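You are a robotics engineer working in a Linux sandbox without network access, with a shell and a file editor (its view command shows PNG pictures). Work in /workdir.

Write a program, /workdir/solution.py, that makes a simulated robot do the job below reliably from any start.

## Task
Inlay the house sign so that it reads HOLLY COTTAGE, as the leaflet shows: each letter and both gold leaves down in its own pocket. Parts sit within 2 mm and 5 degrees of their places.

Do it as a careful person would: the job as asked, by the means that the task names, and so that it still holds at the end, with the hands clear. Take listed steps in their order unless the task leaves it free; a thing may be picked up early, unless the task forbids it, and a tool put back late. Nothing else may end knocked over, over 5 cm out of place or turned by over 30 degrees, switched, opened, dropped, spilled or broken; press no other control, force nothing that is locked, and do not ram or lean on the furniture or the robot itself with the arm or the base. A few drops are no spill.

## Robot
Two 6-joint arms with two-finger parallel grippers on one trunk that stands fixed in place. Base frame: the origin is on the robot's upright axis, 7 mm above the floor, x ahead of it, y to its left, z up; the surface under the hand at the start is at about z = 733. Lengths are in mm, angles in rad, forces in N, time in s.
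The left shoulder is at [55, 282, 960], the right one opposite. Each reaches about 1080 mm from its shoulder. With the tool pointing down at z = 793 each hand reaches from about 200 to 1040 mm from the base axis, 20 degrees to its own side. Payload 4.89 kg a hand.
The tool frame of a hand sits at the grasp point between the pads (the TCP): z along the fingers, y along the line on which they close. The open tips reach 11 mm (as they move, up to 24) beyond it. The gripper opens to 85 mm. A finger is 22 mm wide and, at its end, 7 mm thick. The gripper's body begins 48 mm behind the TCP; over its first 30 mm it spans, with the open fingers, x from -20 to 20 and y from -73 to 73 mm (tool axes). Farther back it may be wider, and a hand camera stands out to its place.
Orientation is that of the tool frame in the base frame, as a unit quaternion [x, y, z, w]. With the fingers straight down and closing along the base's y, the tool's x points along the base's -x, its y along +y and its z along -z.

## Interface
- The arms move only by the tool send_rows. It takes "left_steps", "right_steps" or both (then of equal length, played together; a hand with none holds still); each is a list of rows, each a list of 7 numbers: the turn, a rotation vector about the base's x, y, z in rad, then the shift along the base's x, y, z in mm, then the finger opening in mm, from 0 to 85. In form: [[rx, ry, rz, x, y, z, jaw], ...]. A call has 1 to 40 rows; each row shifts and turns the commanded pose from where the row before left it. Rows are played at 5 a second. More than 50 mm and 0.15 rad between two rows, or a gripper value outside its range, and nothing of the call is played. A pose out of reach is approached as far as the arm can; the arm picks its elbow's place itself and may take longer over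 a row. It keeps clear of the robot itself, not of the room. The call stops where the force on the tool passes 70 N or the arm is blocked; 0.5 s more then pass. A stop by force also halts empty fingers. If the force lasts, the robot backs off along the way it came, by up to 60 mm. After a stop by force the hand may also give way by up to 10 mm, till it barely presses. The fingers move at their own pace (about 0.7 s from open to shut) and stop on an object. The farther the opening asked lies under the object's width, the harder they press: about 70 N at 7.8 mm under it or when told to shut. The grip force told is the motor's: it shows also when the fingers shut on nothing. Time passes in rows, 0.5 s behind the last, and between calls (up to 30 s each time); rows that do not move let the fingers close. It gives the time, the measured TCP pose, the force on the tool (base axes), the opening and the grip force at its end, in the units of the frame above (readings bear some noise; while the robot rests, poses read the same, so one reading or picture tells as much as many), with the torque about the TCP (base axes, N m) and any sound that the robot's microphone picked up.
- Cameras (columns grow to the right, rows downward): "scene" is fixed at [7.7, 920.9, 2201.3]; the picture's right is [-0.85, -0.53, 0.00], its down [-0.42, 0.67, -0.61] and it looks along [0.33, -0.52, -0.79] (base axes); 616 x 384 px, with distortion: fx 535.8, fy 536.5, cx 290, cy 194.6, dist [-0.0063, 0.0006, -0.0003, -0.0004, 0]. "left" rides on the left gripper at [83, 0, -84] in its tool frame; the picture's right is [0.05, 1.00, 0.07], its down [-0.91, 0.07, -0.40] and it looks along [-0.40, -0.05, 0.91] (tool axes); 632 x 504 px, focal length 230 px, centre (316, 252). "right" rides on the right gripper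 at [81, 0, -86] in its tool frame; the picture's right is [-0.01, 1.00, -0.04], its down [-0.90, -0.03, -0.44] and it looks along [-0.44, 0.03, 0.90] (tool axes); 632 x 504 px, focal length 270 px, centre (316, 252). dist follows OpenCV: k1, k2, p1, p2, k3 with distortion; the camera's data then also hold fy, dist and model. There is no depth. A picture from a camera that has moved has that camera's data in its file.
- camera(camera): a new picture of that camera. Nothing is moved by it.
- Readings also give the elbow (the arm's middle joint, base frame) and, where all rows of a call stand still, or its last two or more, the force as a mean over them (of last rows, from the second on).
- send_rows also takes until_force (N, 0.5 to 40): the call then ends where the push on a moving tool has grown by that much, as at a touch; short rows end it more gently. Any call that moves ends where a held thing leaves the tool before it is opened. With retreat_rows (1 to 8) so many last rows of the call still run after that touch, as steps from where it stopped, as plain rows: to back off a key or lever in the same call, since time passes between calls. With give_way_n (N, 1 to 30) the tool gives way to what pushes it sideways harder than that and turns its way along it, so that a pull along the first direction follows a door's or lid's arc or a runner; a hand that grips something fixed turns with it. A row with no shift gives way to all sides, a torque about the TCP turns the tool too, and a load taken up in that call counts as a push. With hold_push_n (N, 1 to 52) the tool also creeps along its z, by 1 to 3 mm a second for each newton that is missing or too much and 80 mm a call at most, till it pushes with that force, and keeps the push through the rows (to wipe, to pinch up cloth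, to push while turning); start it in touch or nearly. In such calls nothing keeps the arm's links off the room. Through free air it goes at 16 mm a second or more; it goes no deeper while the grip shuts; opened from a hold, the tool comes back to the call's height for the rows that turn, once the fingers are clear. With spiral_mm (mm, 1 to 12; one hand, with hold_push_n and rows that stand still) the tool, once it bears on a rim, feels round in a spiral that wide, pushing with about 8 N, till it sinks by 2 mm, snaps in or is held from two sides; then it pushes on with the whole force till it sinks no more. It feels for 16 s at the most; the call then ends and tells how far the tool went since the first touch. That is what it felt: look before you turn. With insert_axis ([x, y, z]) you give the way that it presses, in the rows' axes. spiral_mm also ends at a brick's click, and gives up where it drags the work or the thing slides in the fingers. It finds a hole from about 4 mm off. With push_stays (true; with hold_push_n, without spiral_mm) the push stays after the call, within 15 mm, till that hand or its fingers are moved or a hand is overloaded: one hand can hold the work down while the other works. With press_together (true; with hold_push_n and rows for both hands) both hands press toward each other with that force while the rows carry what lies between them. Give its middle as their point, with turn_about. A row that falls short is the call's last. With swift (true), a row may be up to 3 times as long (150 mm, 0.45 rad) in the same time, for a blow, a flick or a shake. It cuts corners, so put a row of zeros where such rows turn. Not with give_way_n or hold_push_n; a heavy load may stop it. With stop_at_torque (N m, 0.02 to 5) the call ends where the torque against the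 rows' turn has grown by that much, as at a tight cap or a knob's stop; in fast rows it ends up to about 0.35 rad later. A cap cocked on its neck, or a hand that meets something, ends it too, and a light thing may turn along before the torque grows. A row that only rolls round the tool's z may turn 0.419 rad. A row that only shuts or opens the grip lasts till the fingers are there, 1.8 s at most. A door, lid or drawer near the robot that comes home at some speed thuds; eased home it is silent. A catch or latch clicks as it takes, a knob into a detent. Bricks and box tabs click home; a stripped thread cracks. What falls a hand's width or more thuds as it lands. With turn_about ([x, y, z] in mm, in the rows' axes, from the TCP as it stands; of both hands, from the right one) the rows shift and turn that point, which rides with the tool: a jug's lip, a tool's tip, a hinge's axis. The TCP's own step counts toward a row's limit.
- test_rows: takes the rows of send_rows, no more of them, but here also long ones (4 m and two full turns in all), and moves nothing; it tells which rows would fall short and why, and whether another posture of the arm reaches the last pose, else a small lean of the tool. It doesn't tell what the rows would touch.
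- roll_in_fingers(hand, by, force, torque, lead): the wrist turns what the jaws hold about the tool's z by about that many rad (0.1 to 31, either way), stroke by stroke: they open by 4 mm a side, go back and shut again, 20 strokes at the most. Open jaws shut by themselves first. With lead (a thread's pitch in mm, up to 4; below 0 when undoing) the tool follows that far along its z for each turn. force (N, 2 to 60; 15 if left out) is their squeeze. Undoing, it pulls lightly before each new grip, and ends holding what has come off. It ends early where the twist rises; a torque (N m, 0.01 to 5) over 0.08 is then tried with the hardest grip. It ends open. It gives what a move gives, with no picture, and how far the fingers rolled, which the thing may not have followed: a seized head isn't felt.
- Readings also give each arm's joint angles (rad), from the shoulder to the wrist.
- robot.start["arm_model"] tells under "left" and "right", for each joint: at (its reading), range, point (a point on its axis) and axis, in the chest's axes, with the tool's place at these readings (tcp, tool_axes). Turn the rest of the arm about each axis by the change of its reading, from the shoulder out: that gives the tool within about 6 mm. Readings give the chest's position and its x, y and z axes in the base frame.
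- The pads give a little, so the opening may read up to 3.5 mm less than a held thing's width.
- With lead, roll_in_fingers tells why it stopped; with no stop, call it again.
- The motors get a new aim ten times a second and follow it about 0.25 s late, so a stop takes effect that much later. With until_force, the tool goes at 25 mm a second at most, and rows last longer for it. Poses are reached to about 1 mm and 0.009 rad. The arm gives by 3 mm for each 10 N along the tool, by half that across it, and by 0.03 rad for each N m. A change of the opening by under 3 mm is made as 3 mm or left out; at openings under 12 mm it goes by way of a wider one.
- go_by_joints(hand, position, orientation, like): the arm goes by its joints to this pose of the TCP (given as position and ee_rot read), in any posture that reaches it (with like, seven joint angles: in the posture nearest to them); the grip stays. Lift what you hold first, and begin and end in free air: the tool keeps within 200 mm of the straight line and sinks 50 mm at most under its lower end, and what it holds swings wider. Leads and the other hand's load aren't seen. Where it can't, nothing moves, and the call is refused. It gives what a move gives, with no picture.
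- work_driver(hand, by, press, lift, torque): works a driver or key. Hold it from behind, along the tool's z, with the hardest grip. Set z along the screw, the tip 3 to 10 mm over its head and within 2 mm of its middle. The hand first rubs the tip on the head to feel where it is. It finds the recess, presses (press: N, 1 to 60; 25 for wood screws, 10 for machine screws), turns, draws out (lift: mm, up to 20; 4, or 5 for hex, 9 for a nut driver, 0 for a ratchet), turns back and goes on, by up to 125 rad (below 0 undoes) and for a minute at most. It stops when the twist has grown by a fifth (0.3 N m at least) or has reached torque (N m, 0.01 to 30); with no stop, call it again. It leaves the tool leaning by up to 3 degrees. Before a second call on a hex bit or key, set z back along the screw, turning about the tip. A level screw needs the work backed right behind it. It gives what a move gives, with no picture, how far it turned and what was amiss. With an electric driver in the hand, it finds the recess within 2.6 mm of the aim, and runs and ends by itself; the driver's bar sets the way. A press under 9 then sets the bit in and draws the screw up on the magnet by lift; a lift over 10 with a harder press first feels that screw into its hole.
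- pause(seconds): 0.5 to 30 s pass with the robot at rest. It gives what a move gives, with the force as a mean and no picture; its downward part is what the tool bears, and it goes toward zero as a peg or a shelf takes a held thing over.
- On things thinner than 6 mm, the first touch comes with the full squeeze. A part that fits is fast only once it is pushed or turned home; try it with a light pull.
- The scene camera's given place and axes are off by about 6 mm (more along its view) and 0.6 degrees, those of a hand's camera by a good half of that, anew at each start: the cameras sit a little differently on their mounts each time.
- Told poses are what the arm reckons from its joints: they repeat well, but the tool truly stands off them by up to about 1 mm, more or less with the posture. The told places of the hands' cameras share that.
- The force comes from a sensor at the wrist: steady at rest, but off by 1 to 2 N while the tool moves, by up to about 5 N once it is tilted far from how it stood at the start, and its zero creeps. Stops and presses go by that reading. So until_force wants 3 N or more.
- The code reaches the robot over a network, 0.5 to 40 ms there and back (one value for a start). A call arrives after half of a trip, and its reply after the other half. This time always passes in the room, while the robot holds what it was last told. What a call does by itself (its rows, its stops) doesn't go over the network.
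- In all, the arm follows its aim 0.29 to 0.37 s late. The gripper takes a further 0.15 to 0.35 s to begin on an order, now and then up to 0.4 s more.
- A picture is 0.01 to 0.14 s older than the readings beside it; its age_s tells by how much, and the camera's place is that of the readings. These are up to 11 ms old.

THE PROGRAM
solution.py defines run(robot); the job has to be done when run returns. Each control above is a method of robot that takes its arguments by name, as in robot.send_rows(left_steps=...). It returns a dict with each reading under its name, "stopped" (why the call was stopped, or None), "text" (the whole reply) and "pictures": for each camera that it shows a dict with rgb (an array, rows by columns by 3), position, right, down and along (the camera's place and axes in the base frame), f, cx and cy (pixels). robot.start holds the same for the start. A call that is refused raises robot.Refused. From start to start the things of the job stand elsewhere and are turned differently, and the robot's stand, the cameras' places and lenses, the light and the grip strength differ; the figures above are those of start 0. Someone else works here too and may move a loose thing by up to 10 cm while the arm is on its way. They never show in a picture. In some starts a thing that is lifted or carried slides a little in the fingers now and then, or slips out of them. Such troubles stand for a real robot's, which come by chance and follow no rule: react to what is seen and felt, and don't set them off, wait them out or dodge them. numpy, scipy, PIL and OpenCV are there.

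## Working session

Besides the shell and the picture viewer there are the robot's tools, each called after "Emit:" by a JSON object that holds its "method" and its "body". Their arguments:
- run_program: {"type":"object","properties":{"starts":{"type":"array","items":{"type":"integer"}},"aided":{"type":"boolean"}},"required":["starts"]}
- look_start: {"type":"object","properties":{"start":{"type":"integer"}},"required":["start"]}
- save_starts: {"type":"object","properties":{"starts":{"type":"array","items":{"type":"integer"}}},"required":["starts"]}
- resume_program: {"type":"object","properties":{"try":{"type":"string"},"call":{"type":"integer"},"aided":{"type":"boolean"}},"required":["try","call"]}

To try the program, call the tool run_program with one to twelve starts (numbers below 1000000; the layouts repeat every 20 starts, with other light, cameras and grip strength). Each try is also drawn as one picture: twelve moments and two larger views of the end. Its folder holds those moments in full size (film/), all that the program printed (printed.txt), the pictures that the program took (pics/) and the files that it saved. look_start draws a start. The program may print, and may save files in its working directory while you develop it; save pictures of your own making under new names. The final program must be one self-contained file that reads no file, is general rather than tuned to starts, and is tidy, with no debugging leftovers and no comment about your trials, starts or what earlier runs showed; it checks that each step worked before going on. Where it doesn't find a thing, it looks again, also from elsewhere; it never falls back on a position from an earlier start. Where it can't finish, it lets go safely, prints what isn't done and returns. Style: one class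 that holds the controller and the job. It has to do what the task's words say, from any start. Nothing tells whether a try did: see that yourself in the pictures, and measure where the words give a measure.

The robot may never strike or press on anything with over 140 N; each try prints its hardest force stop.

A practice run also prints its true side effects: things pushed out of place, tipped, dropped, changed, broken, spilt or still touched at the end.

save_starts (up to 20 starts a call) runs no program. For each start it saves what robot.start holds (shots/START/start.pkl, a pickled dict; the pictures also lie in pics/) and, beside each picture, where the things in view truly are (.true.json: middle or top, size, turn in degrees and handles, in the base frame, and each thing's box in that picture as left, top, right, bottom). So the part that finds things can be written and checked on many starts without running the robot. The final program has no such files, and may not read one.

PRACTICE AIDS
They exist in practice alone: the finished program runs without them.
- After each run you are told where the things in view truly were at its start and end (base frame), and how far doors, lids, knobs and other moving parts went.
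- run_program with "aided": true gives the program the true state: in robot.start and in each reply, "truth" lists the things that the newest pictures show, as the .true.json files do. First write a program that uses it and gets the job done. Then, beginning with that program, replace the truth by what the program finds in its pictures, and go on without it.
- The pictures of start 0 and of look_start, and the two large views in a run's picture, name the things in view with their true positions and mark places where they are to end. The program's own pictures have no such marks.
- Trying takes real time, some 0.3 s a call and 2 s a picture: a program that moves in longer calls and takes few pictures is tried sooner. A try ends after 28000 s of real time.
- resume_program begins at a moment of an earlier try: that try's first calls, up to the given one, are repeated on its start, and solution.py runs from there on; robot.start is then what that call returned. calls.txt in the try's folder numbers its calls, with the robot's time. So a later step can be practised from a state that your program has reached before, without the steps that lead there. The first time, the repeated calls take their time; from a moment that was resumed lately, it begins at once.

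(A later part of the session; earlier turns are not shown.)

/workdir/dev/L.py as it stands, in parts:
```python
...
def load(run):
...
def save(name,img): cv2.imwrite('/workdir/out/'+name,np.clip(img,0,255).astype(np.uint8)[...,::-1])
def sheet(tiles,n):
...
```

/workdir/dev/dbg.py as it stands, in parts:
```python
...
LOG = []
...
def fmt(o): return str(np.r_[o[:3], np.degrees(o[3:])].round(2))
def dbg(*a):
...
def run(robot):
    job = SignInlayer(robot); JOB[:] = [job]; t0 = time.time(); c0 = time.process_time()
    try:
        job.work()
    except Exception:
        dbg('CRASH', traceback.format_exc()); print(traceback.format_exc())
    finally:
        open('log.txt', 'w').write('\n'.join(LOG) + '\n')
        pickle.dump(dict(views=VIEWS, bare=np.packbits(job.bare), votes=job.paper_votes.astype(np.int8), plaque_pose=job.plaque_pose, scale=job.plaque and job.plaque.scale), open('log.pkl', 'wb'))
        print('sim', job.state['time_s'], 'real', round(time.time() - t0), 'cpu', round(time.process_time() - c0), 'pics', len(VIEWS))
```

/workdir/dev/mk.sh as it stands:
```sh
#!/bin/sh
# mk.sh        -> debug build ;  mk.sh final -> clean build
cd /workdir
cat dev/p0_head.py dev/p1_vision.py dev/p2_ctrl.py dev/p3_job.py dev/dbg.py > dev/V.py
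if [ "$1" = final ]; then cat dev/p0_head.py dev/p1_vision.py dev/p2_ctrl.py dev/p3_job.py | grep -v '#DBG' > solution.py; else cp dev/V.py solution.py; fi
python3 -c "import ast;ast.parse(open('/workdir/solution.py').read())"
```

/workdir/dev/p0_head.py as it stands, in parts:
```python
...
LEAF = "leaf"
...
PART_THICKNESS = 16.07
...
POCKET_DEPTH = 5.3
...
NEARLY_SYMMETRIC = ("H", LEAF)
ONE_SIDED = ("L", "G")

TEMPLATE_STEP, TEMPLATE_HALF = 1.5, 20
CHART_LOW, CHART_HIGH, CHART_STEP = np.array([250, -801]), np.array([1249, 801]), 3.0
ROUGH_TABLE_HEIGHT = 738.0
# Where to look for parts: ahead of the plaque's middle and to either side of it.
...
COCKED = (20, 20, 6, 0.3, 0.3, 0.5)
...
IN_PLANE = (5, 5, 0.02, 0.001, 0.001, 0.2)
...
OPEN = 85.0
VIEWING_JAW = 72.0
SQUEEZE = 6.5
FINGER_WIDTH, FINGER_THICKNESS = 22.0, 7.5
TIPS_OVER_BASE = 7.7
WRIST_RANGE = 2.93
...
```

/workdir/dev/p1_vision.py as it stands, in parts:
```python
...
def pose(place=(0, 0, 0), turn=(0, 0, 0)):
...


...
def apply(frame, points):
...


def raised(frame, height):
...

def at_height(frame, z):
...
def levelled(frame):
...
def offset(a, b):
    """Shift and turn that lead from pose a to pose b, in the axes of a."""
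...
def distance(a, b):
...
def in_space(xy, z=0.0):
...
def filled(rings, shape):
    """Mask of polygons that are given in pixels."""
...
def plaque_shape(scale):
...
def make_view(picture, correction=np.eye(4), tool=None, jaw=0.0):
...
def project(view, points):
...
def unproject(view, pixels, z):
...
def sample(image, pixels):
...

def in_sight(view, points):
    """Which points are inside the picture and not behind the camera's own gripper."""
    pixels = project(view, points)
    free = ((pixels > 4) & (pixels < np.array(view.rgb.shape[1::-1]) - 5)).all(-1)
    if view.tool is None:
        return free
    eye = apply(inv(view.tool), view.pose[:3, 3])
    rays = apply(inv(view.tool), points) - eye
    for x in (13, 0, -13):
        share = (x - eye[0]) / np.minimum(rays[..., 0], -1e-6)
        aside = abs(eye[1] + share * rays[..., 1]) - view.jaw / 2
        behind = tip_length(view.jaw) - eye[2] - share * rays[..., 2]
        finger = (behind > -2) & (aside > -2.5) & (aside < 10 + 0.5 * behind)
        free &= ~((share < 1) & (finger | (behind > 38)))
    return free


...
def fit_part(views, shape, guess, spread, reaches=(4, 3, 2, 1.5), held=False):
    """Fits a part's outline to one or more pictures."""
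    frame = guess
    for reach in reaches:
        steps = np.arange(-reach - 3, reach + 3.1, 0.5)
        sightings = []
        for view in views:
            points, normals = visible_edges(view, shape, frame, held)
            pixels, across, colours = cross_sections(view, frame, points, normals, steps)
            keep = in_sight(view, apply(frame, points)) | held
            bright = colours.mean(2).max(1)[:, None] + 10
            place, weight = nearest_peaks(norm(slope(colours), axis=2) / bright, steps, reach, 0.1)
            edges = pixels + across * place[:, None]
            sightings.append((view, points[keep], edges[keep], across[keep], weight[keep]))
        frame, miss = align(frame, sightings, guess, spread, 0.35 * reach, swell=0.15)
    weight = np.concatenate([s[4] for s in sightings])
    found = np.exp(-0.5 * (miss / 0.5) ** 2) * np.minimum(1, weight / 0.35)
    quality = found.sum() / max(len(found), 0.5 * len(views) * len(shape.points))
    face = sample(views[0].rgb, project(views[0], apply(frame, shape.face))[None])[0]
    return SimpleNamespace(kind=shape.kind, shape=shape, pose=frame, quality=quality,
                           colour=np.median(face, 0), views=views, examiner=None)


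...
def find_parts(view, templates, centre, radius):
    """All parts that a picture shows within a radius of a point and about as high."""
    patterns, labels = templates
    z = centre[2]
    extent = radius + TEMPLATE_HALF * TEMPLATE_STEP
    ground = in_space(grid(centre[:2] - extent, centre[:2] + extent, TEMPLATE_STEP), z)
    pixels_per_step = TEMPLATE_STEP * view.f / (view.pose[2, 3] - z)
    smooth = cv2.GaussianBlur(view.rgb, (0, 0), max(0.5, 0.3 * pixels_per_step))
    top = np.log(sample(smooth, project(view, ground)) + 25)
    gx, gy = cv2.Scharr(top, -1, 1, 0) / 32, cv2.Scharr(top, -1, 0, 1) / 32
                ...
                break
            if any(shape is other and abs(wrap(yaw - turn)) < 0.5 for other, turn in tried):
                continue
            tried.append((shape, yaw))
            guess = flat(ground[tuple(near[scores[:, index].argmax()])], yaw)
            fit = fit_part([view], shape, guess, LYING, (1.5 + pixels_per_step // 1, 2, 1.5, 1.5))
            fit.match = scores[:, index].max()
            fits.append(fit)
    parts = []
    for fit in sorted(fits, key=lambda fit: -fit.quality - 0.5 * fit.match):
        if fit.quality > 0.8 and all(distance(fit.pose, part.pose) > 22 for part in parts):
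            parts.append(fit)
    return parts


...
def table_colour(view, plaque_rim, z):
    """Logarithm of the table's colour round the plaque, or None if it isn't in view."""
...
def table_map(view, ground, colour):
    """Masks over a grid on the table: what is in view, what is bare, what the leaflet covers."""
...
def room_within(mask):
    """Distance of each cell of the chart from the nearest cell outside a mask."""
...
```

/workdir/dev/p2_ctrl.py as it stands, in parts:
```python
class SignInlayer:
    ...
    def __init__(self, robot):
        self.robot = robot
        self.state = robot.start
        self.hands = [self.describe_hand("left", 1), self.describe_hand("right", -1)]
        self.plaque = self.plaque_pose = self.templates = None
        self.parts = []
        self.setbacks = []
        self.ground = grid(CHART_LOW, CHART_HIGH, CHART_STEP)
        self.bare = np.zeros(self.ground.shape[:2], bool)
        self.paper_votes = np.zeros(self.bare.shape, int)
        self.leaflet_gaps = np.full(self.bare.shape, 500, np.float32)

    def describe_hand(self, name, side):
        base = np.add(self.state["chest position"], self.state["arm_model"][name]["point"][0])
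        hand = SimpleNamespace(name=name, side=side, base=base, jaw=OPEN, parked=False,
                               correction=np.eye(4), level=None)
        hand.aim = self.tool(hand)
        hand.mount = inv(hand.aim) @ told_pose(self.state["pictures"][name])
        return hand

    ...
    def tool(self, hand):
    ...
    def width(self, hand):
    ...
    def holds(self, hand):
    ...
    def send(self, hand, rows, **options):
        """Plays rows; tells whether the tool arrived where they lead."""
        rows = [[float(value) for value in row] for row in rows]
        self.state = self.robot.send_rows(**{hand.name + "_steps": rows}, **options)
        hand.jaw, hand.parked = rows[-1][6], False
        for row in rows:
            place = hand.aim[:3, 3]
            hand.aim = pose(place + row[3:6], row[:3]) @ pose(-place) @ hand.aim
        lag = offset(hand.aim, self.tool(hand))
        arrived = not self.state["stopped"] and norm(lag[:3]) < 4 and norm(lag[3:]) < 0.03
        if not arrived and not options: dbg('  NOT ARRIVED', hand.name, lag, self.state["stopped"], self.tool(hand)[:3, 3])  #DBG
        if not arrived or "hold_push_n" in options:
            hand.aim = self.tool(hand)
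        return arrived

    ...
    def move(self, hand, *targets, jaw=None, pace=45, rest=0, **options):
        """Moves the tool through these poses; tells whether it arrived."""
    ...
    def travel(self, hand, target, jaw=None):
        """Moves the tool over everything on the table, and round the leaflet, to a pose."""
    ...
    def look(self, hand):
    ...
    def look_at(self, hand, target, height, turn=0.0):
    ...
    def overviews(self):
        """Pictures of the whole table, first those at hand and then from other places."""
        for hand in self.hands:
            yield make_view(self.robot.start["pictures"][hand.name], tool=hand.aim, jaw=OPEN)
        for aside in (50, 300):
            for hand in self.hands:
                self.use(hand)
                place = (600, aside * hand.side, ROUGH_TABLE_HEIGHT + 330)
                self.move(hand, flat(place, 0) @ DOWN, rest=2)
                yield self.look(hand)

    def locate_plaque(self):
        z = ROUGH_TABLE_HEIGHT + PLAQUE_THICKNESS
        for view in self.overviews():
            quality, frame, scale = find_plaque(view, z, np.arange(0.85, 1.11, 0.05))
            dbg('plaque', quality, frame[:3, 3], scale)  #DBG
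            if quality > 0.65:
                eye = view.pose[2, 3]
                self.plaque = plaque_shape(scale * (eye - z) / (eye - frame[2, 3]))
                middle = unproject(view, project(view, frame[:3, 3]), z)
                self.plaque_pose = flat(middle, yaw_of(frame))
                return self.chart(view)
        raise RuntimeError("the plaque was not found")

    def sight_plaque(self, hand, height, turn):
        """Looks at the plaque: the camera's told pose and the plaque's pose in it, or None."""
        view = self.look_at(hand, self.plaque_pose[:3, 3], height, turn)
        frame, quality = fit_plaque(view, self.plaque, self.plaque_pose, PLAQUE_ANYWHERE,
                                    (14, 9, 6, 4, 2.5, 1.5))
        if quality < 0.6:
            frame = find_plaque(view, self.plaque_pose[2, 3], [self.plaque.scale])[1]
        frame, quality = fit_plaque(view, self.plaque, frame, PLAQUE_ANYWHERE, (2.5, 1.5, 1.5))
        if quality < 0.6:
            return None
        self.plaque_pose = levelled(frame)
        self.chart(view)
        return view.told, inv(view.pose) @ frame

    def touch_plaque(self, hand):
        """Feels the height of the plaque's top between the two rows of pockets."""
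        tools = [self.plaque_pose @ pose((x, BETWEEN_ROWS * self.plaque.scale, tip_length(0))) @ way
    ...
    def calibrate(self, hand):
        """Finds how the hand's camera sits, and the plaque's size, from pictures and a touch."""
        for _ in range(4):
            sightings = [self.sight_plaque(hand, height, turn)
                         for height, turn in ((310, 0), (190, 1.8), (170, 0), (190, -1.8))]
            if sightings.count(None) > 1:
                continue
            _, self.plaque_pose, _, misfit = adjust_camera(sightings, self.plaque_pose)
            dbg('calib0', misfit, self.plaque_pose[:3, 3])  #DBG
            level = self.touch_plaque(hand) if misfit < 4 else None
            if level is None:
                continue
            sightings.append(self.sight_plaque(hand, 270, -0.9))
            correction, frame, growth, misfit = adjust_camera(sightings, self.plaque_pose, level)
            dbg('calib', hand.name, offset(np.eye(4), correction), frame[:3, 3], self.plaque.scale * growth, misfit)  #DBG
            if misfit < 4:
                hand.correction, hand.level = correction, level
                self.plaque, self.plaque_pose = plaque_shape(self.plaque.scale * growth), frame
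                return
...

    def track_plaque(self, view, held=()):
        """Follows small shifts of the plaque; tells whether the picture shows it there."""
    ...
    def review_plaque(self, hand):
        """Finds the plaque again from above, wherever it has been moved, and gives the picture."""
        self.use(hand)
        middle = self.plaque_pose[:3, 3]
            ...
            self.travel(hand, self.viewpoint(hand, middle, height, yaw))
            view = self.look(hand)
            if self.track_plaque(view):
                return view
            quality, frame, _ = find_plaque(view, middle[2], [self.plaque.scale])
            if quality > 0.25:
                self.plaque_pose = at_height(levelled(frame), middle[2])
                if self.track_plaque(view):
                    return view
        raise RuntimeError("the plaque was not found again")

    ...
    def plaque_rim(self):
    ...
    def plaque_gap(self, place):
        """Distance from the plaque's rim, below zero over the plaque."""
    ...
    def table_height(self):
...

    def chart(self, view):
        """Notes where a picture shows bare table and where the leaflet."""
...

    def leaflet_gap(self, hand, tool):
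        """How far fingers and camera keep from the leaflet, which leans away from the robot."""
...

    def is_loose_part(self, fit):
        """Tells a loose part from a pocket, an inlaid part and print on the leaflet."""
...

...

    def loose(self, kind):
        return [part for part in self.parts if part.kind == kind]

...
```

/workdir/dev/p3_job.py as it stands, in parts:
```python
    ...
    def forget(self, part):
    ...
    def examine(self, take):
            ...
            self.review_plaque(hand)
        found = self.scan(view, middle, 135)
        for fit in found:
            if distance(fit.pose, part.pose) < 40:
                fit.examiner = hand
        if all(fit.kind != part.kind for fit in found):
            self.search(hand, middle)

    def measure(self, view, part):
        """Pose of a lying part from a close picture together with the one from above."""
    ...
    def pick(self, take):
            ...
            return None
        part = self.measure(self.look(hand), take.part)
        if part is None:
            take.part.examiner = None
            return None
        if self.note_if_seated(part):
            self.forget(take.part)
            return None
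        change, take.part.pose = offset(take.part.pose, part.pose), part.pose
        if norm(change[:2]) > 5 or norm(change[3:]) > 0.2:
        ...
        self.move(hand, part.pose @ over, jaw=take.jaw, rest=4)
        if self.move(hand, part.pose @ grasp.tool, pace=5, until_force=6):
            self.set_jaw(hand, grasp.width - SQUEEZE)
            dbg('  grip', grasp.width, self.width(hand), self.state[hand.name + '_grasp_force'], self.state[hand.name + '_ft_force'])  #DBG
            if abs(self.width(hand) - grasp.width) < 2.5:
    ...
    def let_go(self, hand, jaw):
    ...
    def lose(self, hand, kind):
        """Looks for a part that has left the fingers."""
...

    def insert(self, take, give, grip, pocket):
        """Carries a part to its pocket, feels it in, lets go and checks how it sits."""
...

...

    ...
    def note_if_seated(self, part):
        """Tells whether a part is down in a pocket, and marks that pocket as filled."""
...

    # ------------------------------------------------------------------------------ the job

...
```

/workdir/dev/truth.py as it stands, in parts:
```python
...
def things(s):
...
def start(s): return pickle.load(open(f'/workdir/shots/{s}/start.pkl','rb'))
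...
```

```bash
cd /workdir && python3 - <<'EOF'
def sub(f,a,b,n=1):
    s=open(f).read(); assert s.count(a)>=1,(f,a); open(f,'w').write(s.replace(a,b) if n==0 else s.replace(a,b,n))
def between(f,a,b,new):
    s=open(f).read(); i=s.index(a); j=s.index(b,i) if b else len(s); open(f,'w').write(s[:i]+new+s[j:])
open('dev/ed.py','w').write('''
H,Vi,C,J=['/workdir/dev/'+n for n in ('p0_head.py','p1_vision.py','p2_ctrl.py','p3_job.py')]
def sub(f,a,b):
    s=open(f).read(); assert s.count(a)==1,(s.count(a),a); open(f,'w').write(s.replace(a,b))
def between(f,a,b,new):
    s=open(f).read(); i=s.index(a); j=s.index(b,i+1) if b else len(s); open(f,'w').write(s[:i]+new+s[j:])
''')
EOF
cd dev; python3 - <<'EOF'
from ed import *
sub(H,"SQUEEZE = 6.5","SQUEEZE = 10.0")
sub(H,"TIPS_OVER_BASE = 7.7","TIPS_OVER_BASE = 4.8")
sub(H,"ONE_SIDED = (\"L\", \"G\")\n",'''ONE_SIDED = ("L", "G")
# Bounds of the faces' hues, counted from the hue of the bare wood in the pockets.
CREAM = ((-0.42, 0.1), (-0.09, 0.7))
GOLD = ((-0.2, -3.0), (0.25, -0.27))
''')
sub(Vi,'''def in_sight(view, points):''','''def hue_at(view, points):
    """Logarithms of red and of blue over green, as their median at these points."""
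    colours = np.log(sample(view.rgb, project(view, points)[None])[0] + 3)
    return np.median(colours[:, ::2] - colours[:, 1:2], 0)


def along_sight(view, frame, direction, by):
    """Shifts a frame along the line of sight till it has gone so far in a direction."""
    ray = frame[:3, 3] - view.pose[:3, 3]
    return pose(ray * by / (ray @ direction)) @ frame


def in_sight(view, points):''')
sub(Vi,'''    face = sample(views[0].rgb, project(views[0], apply(frame, shape.face))[None])[0]
    return SimpleNamespace(kind=shape.kind, shape=shape, pose=frame, quality=quality,
                           colour=np.median(face, 0), views=views, examiner=None)''','''    return SimpleNamespace(kind=shape.kind, shape=shape, pose=frame, quality=quality, views=views,
                           examiner=None)''')
sub(C,"correction=np.eye(4), level=None)","correction=np.eye(4), level=None, wood=None, table=None)")
sub(C,"        self.setbacks = []\n","        self.setbacks = []\n        self.phantoms = []\n")
sub(C,"norm(lag[:3]) < 4 and norm(lag[3:]) < 0.03","norm(lag[:3]) < 9 and norm(lag[3:]) < 0.04")
sub(C,'''            yield make_view(self.robot.start["pictures"][hand.name], tool=hand.aim, jaw=OPEN)''','''            yield hand, make_view(self.robot.start["pictures"][hand.name], tool=hand.aim, jaw=OPEN)''')
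sub(C,"                yield self.look(hand)","                yield hand, self.look(hand)")
sub(C,"for view in self.overviews():","for hand, view in self.overviews():")
sub(C,"return self.chart(view)","return self.chart(hand, view)")
sub(C,'''        self.plaque_pose = levelled(frame)
        self.chart(view)
''','''        self.plaque_pose = levelled(frame)
        self.chart(hand, view)
        floors = np.vstack([apply(raised(frame, -2) @ pocket.pose, pocket.shape.face)
                            for pocket in self.plaque.pockets])
        hand.wood = hue_at(view, floors[in_sight(view, floors)])
''')
sub(C,"self.plaque.scale * growth, misfit)  #DBG","str(round(self.plaque.scale * growth, 4)), misfit)  #DBG")
between(C,"    def chart(","    def leaflet_gap(",'''    def chart(self, hand, view):
        """Notes where a picture shows bare table and where the leaflet."""
        colour = table_colour(view, self.plaque_rim(), self.table_height())
        hand.table = hand.table if colour is None else colour
        view.paper = np.zeros(self.bare.shape, bool)
        if hand.table is None:
            return
        ground = in_space(self.ground, self.table_height())
        visible, bare, view.paper = table_map(view, ground, hand.table)
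        near = visible & (norm(ground - view.pose[:3, 3], axis=-1) < 480)
        self.bare[near] = bare[near]
        self.paper_votes += visible * (2 * view.paper - near - 2 * bare)
        leaflet = self.paper_votes > 0
        self.leaflet_gaps = room_within(~leaflet) - room_within(leaflet)

''')
between(C,"    def is_loose_part(","    def loose(",'''    def is_loose_part(self, hand, fit):
        """Tells a loose part from a pocket, an inlaid part, print and chance edges."""
        view = fit.views[0]
        hue = hue_at(view, apply(fit.pose, fit.shape.face)) - hand.wood
        low, high = GOLD if fit.kind == LEAF else CREAM
        behind = unproject(view, project(view, fit.pose[:3, 3]), self.table_height())
        cell = (behind[None, None, :2] - CHART_LOW) / CHART_STEP
        printed = sample(view.paper.astype(np.uint8), cell).any()
        sunk = self.plaque_gap(fit.pose[:3, 3]) < -5 and fit.pose[2, 3] < self.plaque_pose[2, 3] + 6
        inlaid = any(distance(fit.pose, part.pose) < 15 and fit.pose[2, 3] < part.pose[2, 3] + 9
                     for part in self.inlaid())
        doubts = sum(other.kind == fit.kind and distance(fit.pose, other.pose) < 15
                     for other in self.phantoms)
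        return ((low < hue).all() and (hue < high).all() and not (printed or sunk or inlaid)
                and fit.quality > 0.8 + 0.05 * doubts)

    def scan(self, hand, view, centre, radius):
        """Adds the parts that a picture shows round a point, and about as high, to those known."""
        found = distinct([fit for fit in find_parts(view, self.templates, centre, radius)
                          if self.is_loose_part(hand, fit)])
        dbg('  scan', view.n, ' '.join(f"{f.kind}{'~' * f.shape.face_down}({f.pose[0, 3]:.0f},{f.pose[1, 3]:.0f},{f.pose[2, 3] - self.table_height():.0f}|{f.quality:.2f},{f.match:.2f})" for f in found))  #DBG
        self.parts = found + [part for part in self.parts
                              if not any(overlap(part, fit) for fit in found)]
        return found

    def survey(self, hand, place):
        """Looks for parts on the table round a place."""
        place = in_space(place[:2], self.table_height() + PART_THICKNESS * self.plaque.scale + 3)
        view = self.look_at(hand, place, 240)
        self.chart(hand, view)
        self.scan(hand, view, place, 290)

    def search(self, hand, place, turn=0.0):
        """Looks for parts round a place, on the table as well as on the plaque."""
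        levels = np.array([self.table_height() + 3, self.plaque_pose[2, 3] + 3])
        levels += PART_THICKNESS * self.plaque.scale
        view = self.look_at(hand, in_space(place[:2], levels[1]), 180, turn)
        self.chart(hand, view)
        for z in levels[::-1]:
            self.scan(hand, view, in_space(place[:2], z), 200)

''')
sub(Vi,'''    parts = []
    for fit in sorted(fits, key=lambda fit: -fit.quality - 0.5 * fit.match):
        if fit.quality > 0.8 and all(distance(fit.pose, part.pose) > 22 for part in parts):
            parts.append(fit)
    return parts
''','''    return [fit for fit in fits if fit.quality > 0.8]


def overlap(a, b):
    """Whether two fits claim the same space, so that only one of them can be a part."""
    if distance(a.pose, b.pose) > 50:
        return False
    face = apply(inv(a.pose) @ b.pose, b.shape.face)
    hull = cv2.convexHull(a.shape.rings[0].astype(np.float32))[:, 0]
    inside = sample(filled([(hull + 30) * 2], a.shape.solid.shape), (face[None, :, :2] + 30) * 2)
    return inside.mean() > 0.2


def distinct(fits):
    """The best of each group of fits that claim the same space."""
    parts = []
    for fit in sorted(fits, key=lambda fit: -fit.quality - 0.5 * fit.match):
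        if not any(overlap(part, fit) for part in parts):
            parts.append(fit)
    return parts
''')
sub(Vi,'"""All parts that a picture shows within a radius of a point and about as high."""','"""Fits of all that looks like a part within a radius of a point and about as high."""')
sub(J,'''        found = self.scan(view, middle, 135)
''','''        self.chart(hand, view)
        found = self.scan(hand, view, middle, 135)
''')
sub(J,'''        if all(fit.kind != part.kind for fit in found):
''','''        if all(fit.kind != part.kind for fit in found):
            dbg('  PHANTOM')  #DBG
            self.phantoms.append(part)
''')
sub(J,'''        if part is None:
            take.part.examiner = None
''','''        if part is None:
            dbg('  MEASURE FAILED')  #DBG
            self.phantoms.append(take.part)
            take.part.examiner = None
''')
sub(J,'''        if self.move(hand, part.pose @ grasp.tool, pace=5, until_force=6):
''','''        self.move(hand, part.pose @ grasp.tool, pace=5, until_force=6)
        if norm(offset(part.pose @ grasp.tool, self.tool(hand))[:3]) < 4:
''')
between(J,"    def insert(","    # ------------------------------------------------------------------------------ the job",'''    def see_grip(self, view, shape, grip):
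        """Fits the held part, which may have slid down the fingers."""
        expected = view.tool @ grip
        fits = [fit_part([view], shape, raised(expected, -slide), IN_PLANE, (3, 2, 1.5), held=True)
                for slide in np.arange(0, 11, 1.5)]
        fits[0].quality += 0.08
        seen = max(fits, key=lambda fit: fit.quality).pose
        across = view.tool[:3, 0]
        guess = along_sight(view, seen, across, (expected - seen)[:3, 3] @ across)
        return fit_part([view], shape, guess, IN_PLANE, (2, 1.5), held=True)

    def feel_in(self, hand, grip, pocket):
        """Lowers the held part into its pocket; gives the height over its seat at which it ends."""
        seat, depth = self.seat(pocket), POCKET_DEPTH * self.plaque.scale

        def miss():
            return (self.tool(hand) @ grip - seat)[:3, 3]

        over = raised(seat, depth + 2) @ inv(grip)
        self.move(hand, at_height(over, hand.aim[2, 3] - 4))
        if self.move(hand, over, pace=5, until_force=5):
            dbg('  over', miss())  #DBG
            if norm(miss()[:2]) > 1:
                self.move(hand, pose(miss() * (-0.7, -0.7, 0)) @ over, rest=1)
            self.move(hand, raised(hand.aim, -depth - 6), pace=1.5, until_force=5)
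        dbg('  touch', miss())  #DBG
        for options in ({}, {"spiral_mm": 3}):
            if 2 < miss()[2] < depth + 2.5 and self.holds(hand):
                self.send(hand, [[0] * 6 + [hand.jaw]] * 8, hold_push_n=9,
                          insert_axis=[0, 0, -1], **options)
                dbg('  spiral' if options else '  push', miss(), self.state[hand.name + '_ft_force'], (self.state['stopped'] or '')[30:50])  #DBG
        return miss()[2]

    def insert(self, take, give, grip, pocket):
        """Carries a part to its pocket, feels it in, lets go and checks how it sits."""
        hand, shape = take.hand, pocket.shape
        depth = POCKET_DEPTH * self.plaque.scale
        for _ in range(4):
            self.travel(hand, raised(self.seat(pocket), 32) @ inv(grip))
            if not self.holds(hand):
                return self.lose(hand, shape.kind)
            view = self.look(hand)
            held = self.see_grip(view, shape, grip)
            dbg('  held' if abs((held.pose - view.tool @ grip)[2, 3]) < 1.5 else '  SLID', view.n, fmt(offset(view.tool @ grip, held.pose)), held.quality, self.width(hand))  #DBG
            grip = inv(view.tool) @ held.pose
            if not self.track_plaque(view, [held]):
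                self.review_plaque(hand)
                continue
            height = self.feel_in(hand, grip, pocket)
            if height < depth / 2:
                break
            dbg('  RETRY')  #DBG
            if height < depth + 6:
                # The touch on the plaque tells how far from the camera the part really is.
                grip = inv(view.tool) @ along_sight(view, held.pose, (0, 0, 1), depth - height)
        self.let_go(hand, give.jaw)
        view = self.look(hand)
        part = SimpleNamespace(kind=shape.kind, shape=shape, pose=self.seat(pocket), examiner=None)
        pocket.filled = self.track_plaque(view, [part]) and self.shows_seated([view], pocket)
        if not pocket.filled:
            dbg('  NOT SEATED', view.n)  #DBG
            self.parts.append(part)

    def shows_seated(self, views, pocket):
        """Whether pictures show a part level, at full depth and squarely in this pocket."""
        seat = self.seat(pocket)
        seated = fit_part(views, pocket.shape, seat, IN_PLANE, (3, 2, 1.5))
        free = fit_part(views, pocket.shape, seat, COCKED, (6, 4, 3, 2, 1.5))
        miss = offset(seat, seated.pose)
        dbg('  seat', fmt(miss), seated.quality, 'free', fmt(offset(seat, free.pose)), free.quality)  #DBG
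        return (seated.quality > max(0.72, free.quality - 0.08)
                and norm(miss[:2]) < 1.3 and abs(miss[5]) < 0.06)

''')
sub(J,'''        part = self.measure(self.look(hand), take.part)
''','''        view = self.look(hand)
        for pocket in self.plaque.pockets:
            if pocket.kind == take.part.kind and distance(self.seat(pocket), take.part.pose) < 5:
                pocket.filled = self.shows_seated([view, take.part.views[0]], pocket)
                if pocket.filled:
                    return self.forget(take.part)
        part = self.measure(view, take.part)
''')
sub(J,'''        if self.note_if_seated(part):
            self.forget(take.part)
            return None
''','')
sub('/workdir/dev/dbg.py',"        print('sim',","        print(' '.join(l.split()[0]+':'+l.split()[1] for l in LOG if l.split()[1].isupper() and l.split()[1]!='PARTS'))\n        print('sim',")
EOF
sh mk.sh; cat > t_map.py <<'EOF'
from L import *
tiles=[]
for run in sys.argv[1:]:
    R=load(run); sh=R.votes.shape; bare=np.unpackbits(R.bare)[:sh[0]*sh[1]].reshape(sh)
    img=np.zeros(sh+(3,),np.uint8); img[bare>0]=(60,60,140); img[R.votes>0]=(255,255,255)
    px=lambda p:np.round((np.asarray(p)[...,:2]-CHART_LOW)/CHART_STEP).astype(np.int32)
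    cv2.polylines(img,[px(apply(R.plaque_pose,in_space(plaque_shape(R.scale).rim)))],True,(0,255,0))
    for t in things(int(run.split('start')[1])%20):
        if 'inlay' in t['name']: cv2.circle(img,tuple(map(int,px(t['centre']))),6,(255,200,0),-1)
    img=np.ascontiguousarray(img.transpose(1,0,2)[::-1,::-1]); cv2.putText(img,run,(5,15),0,.5,(0,255,255)); tiles.append(cv2.resize(img,None,fx=.8,fy=.8,interpolation=cv2.INTER_AREA))
save('a.png',sheet(tiles,min(4,len(tiles))))
EOF
```

```text
(no output)
```

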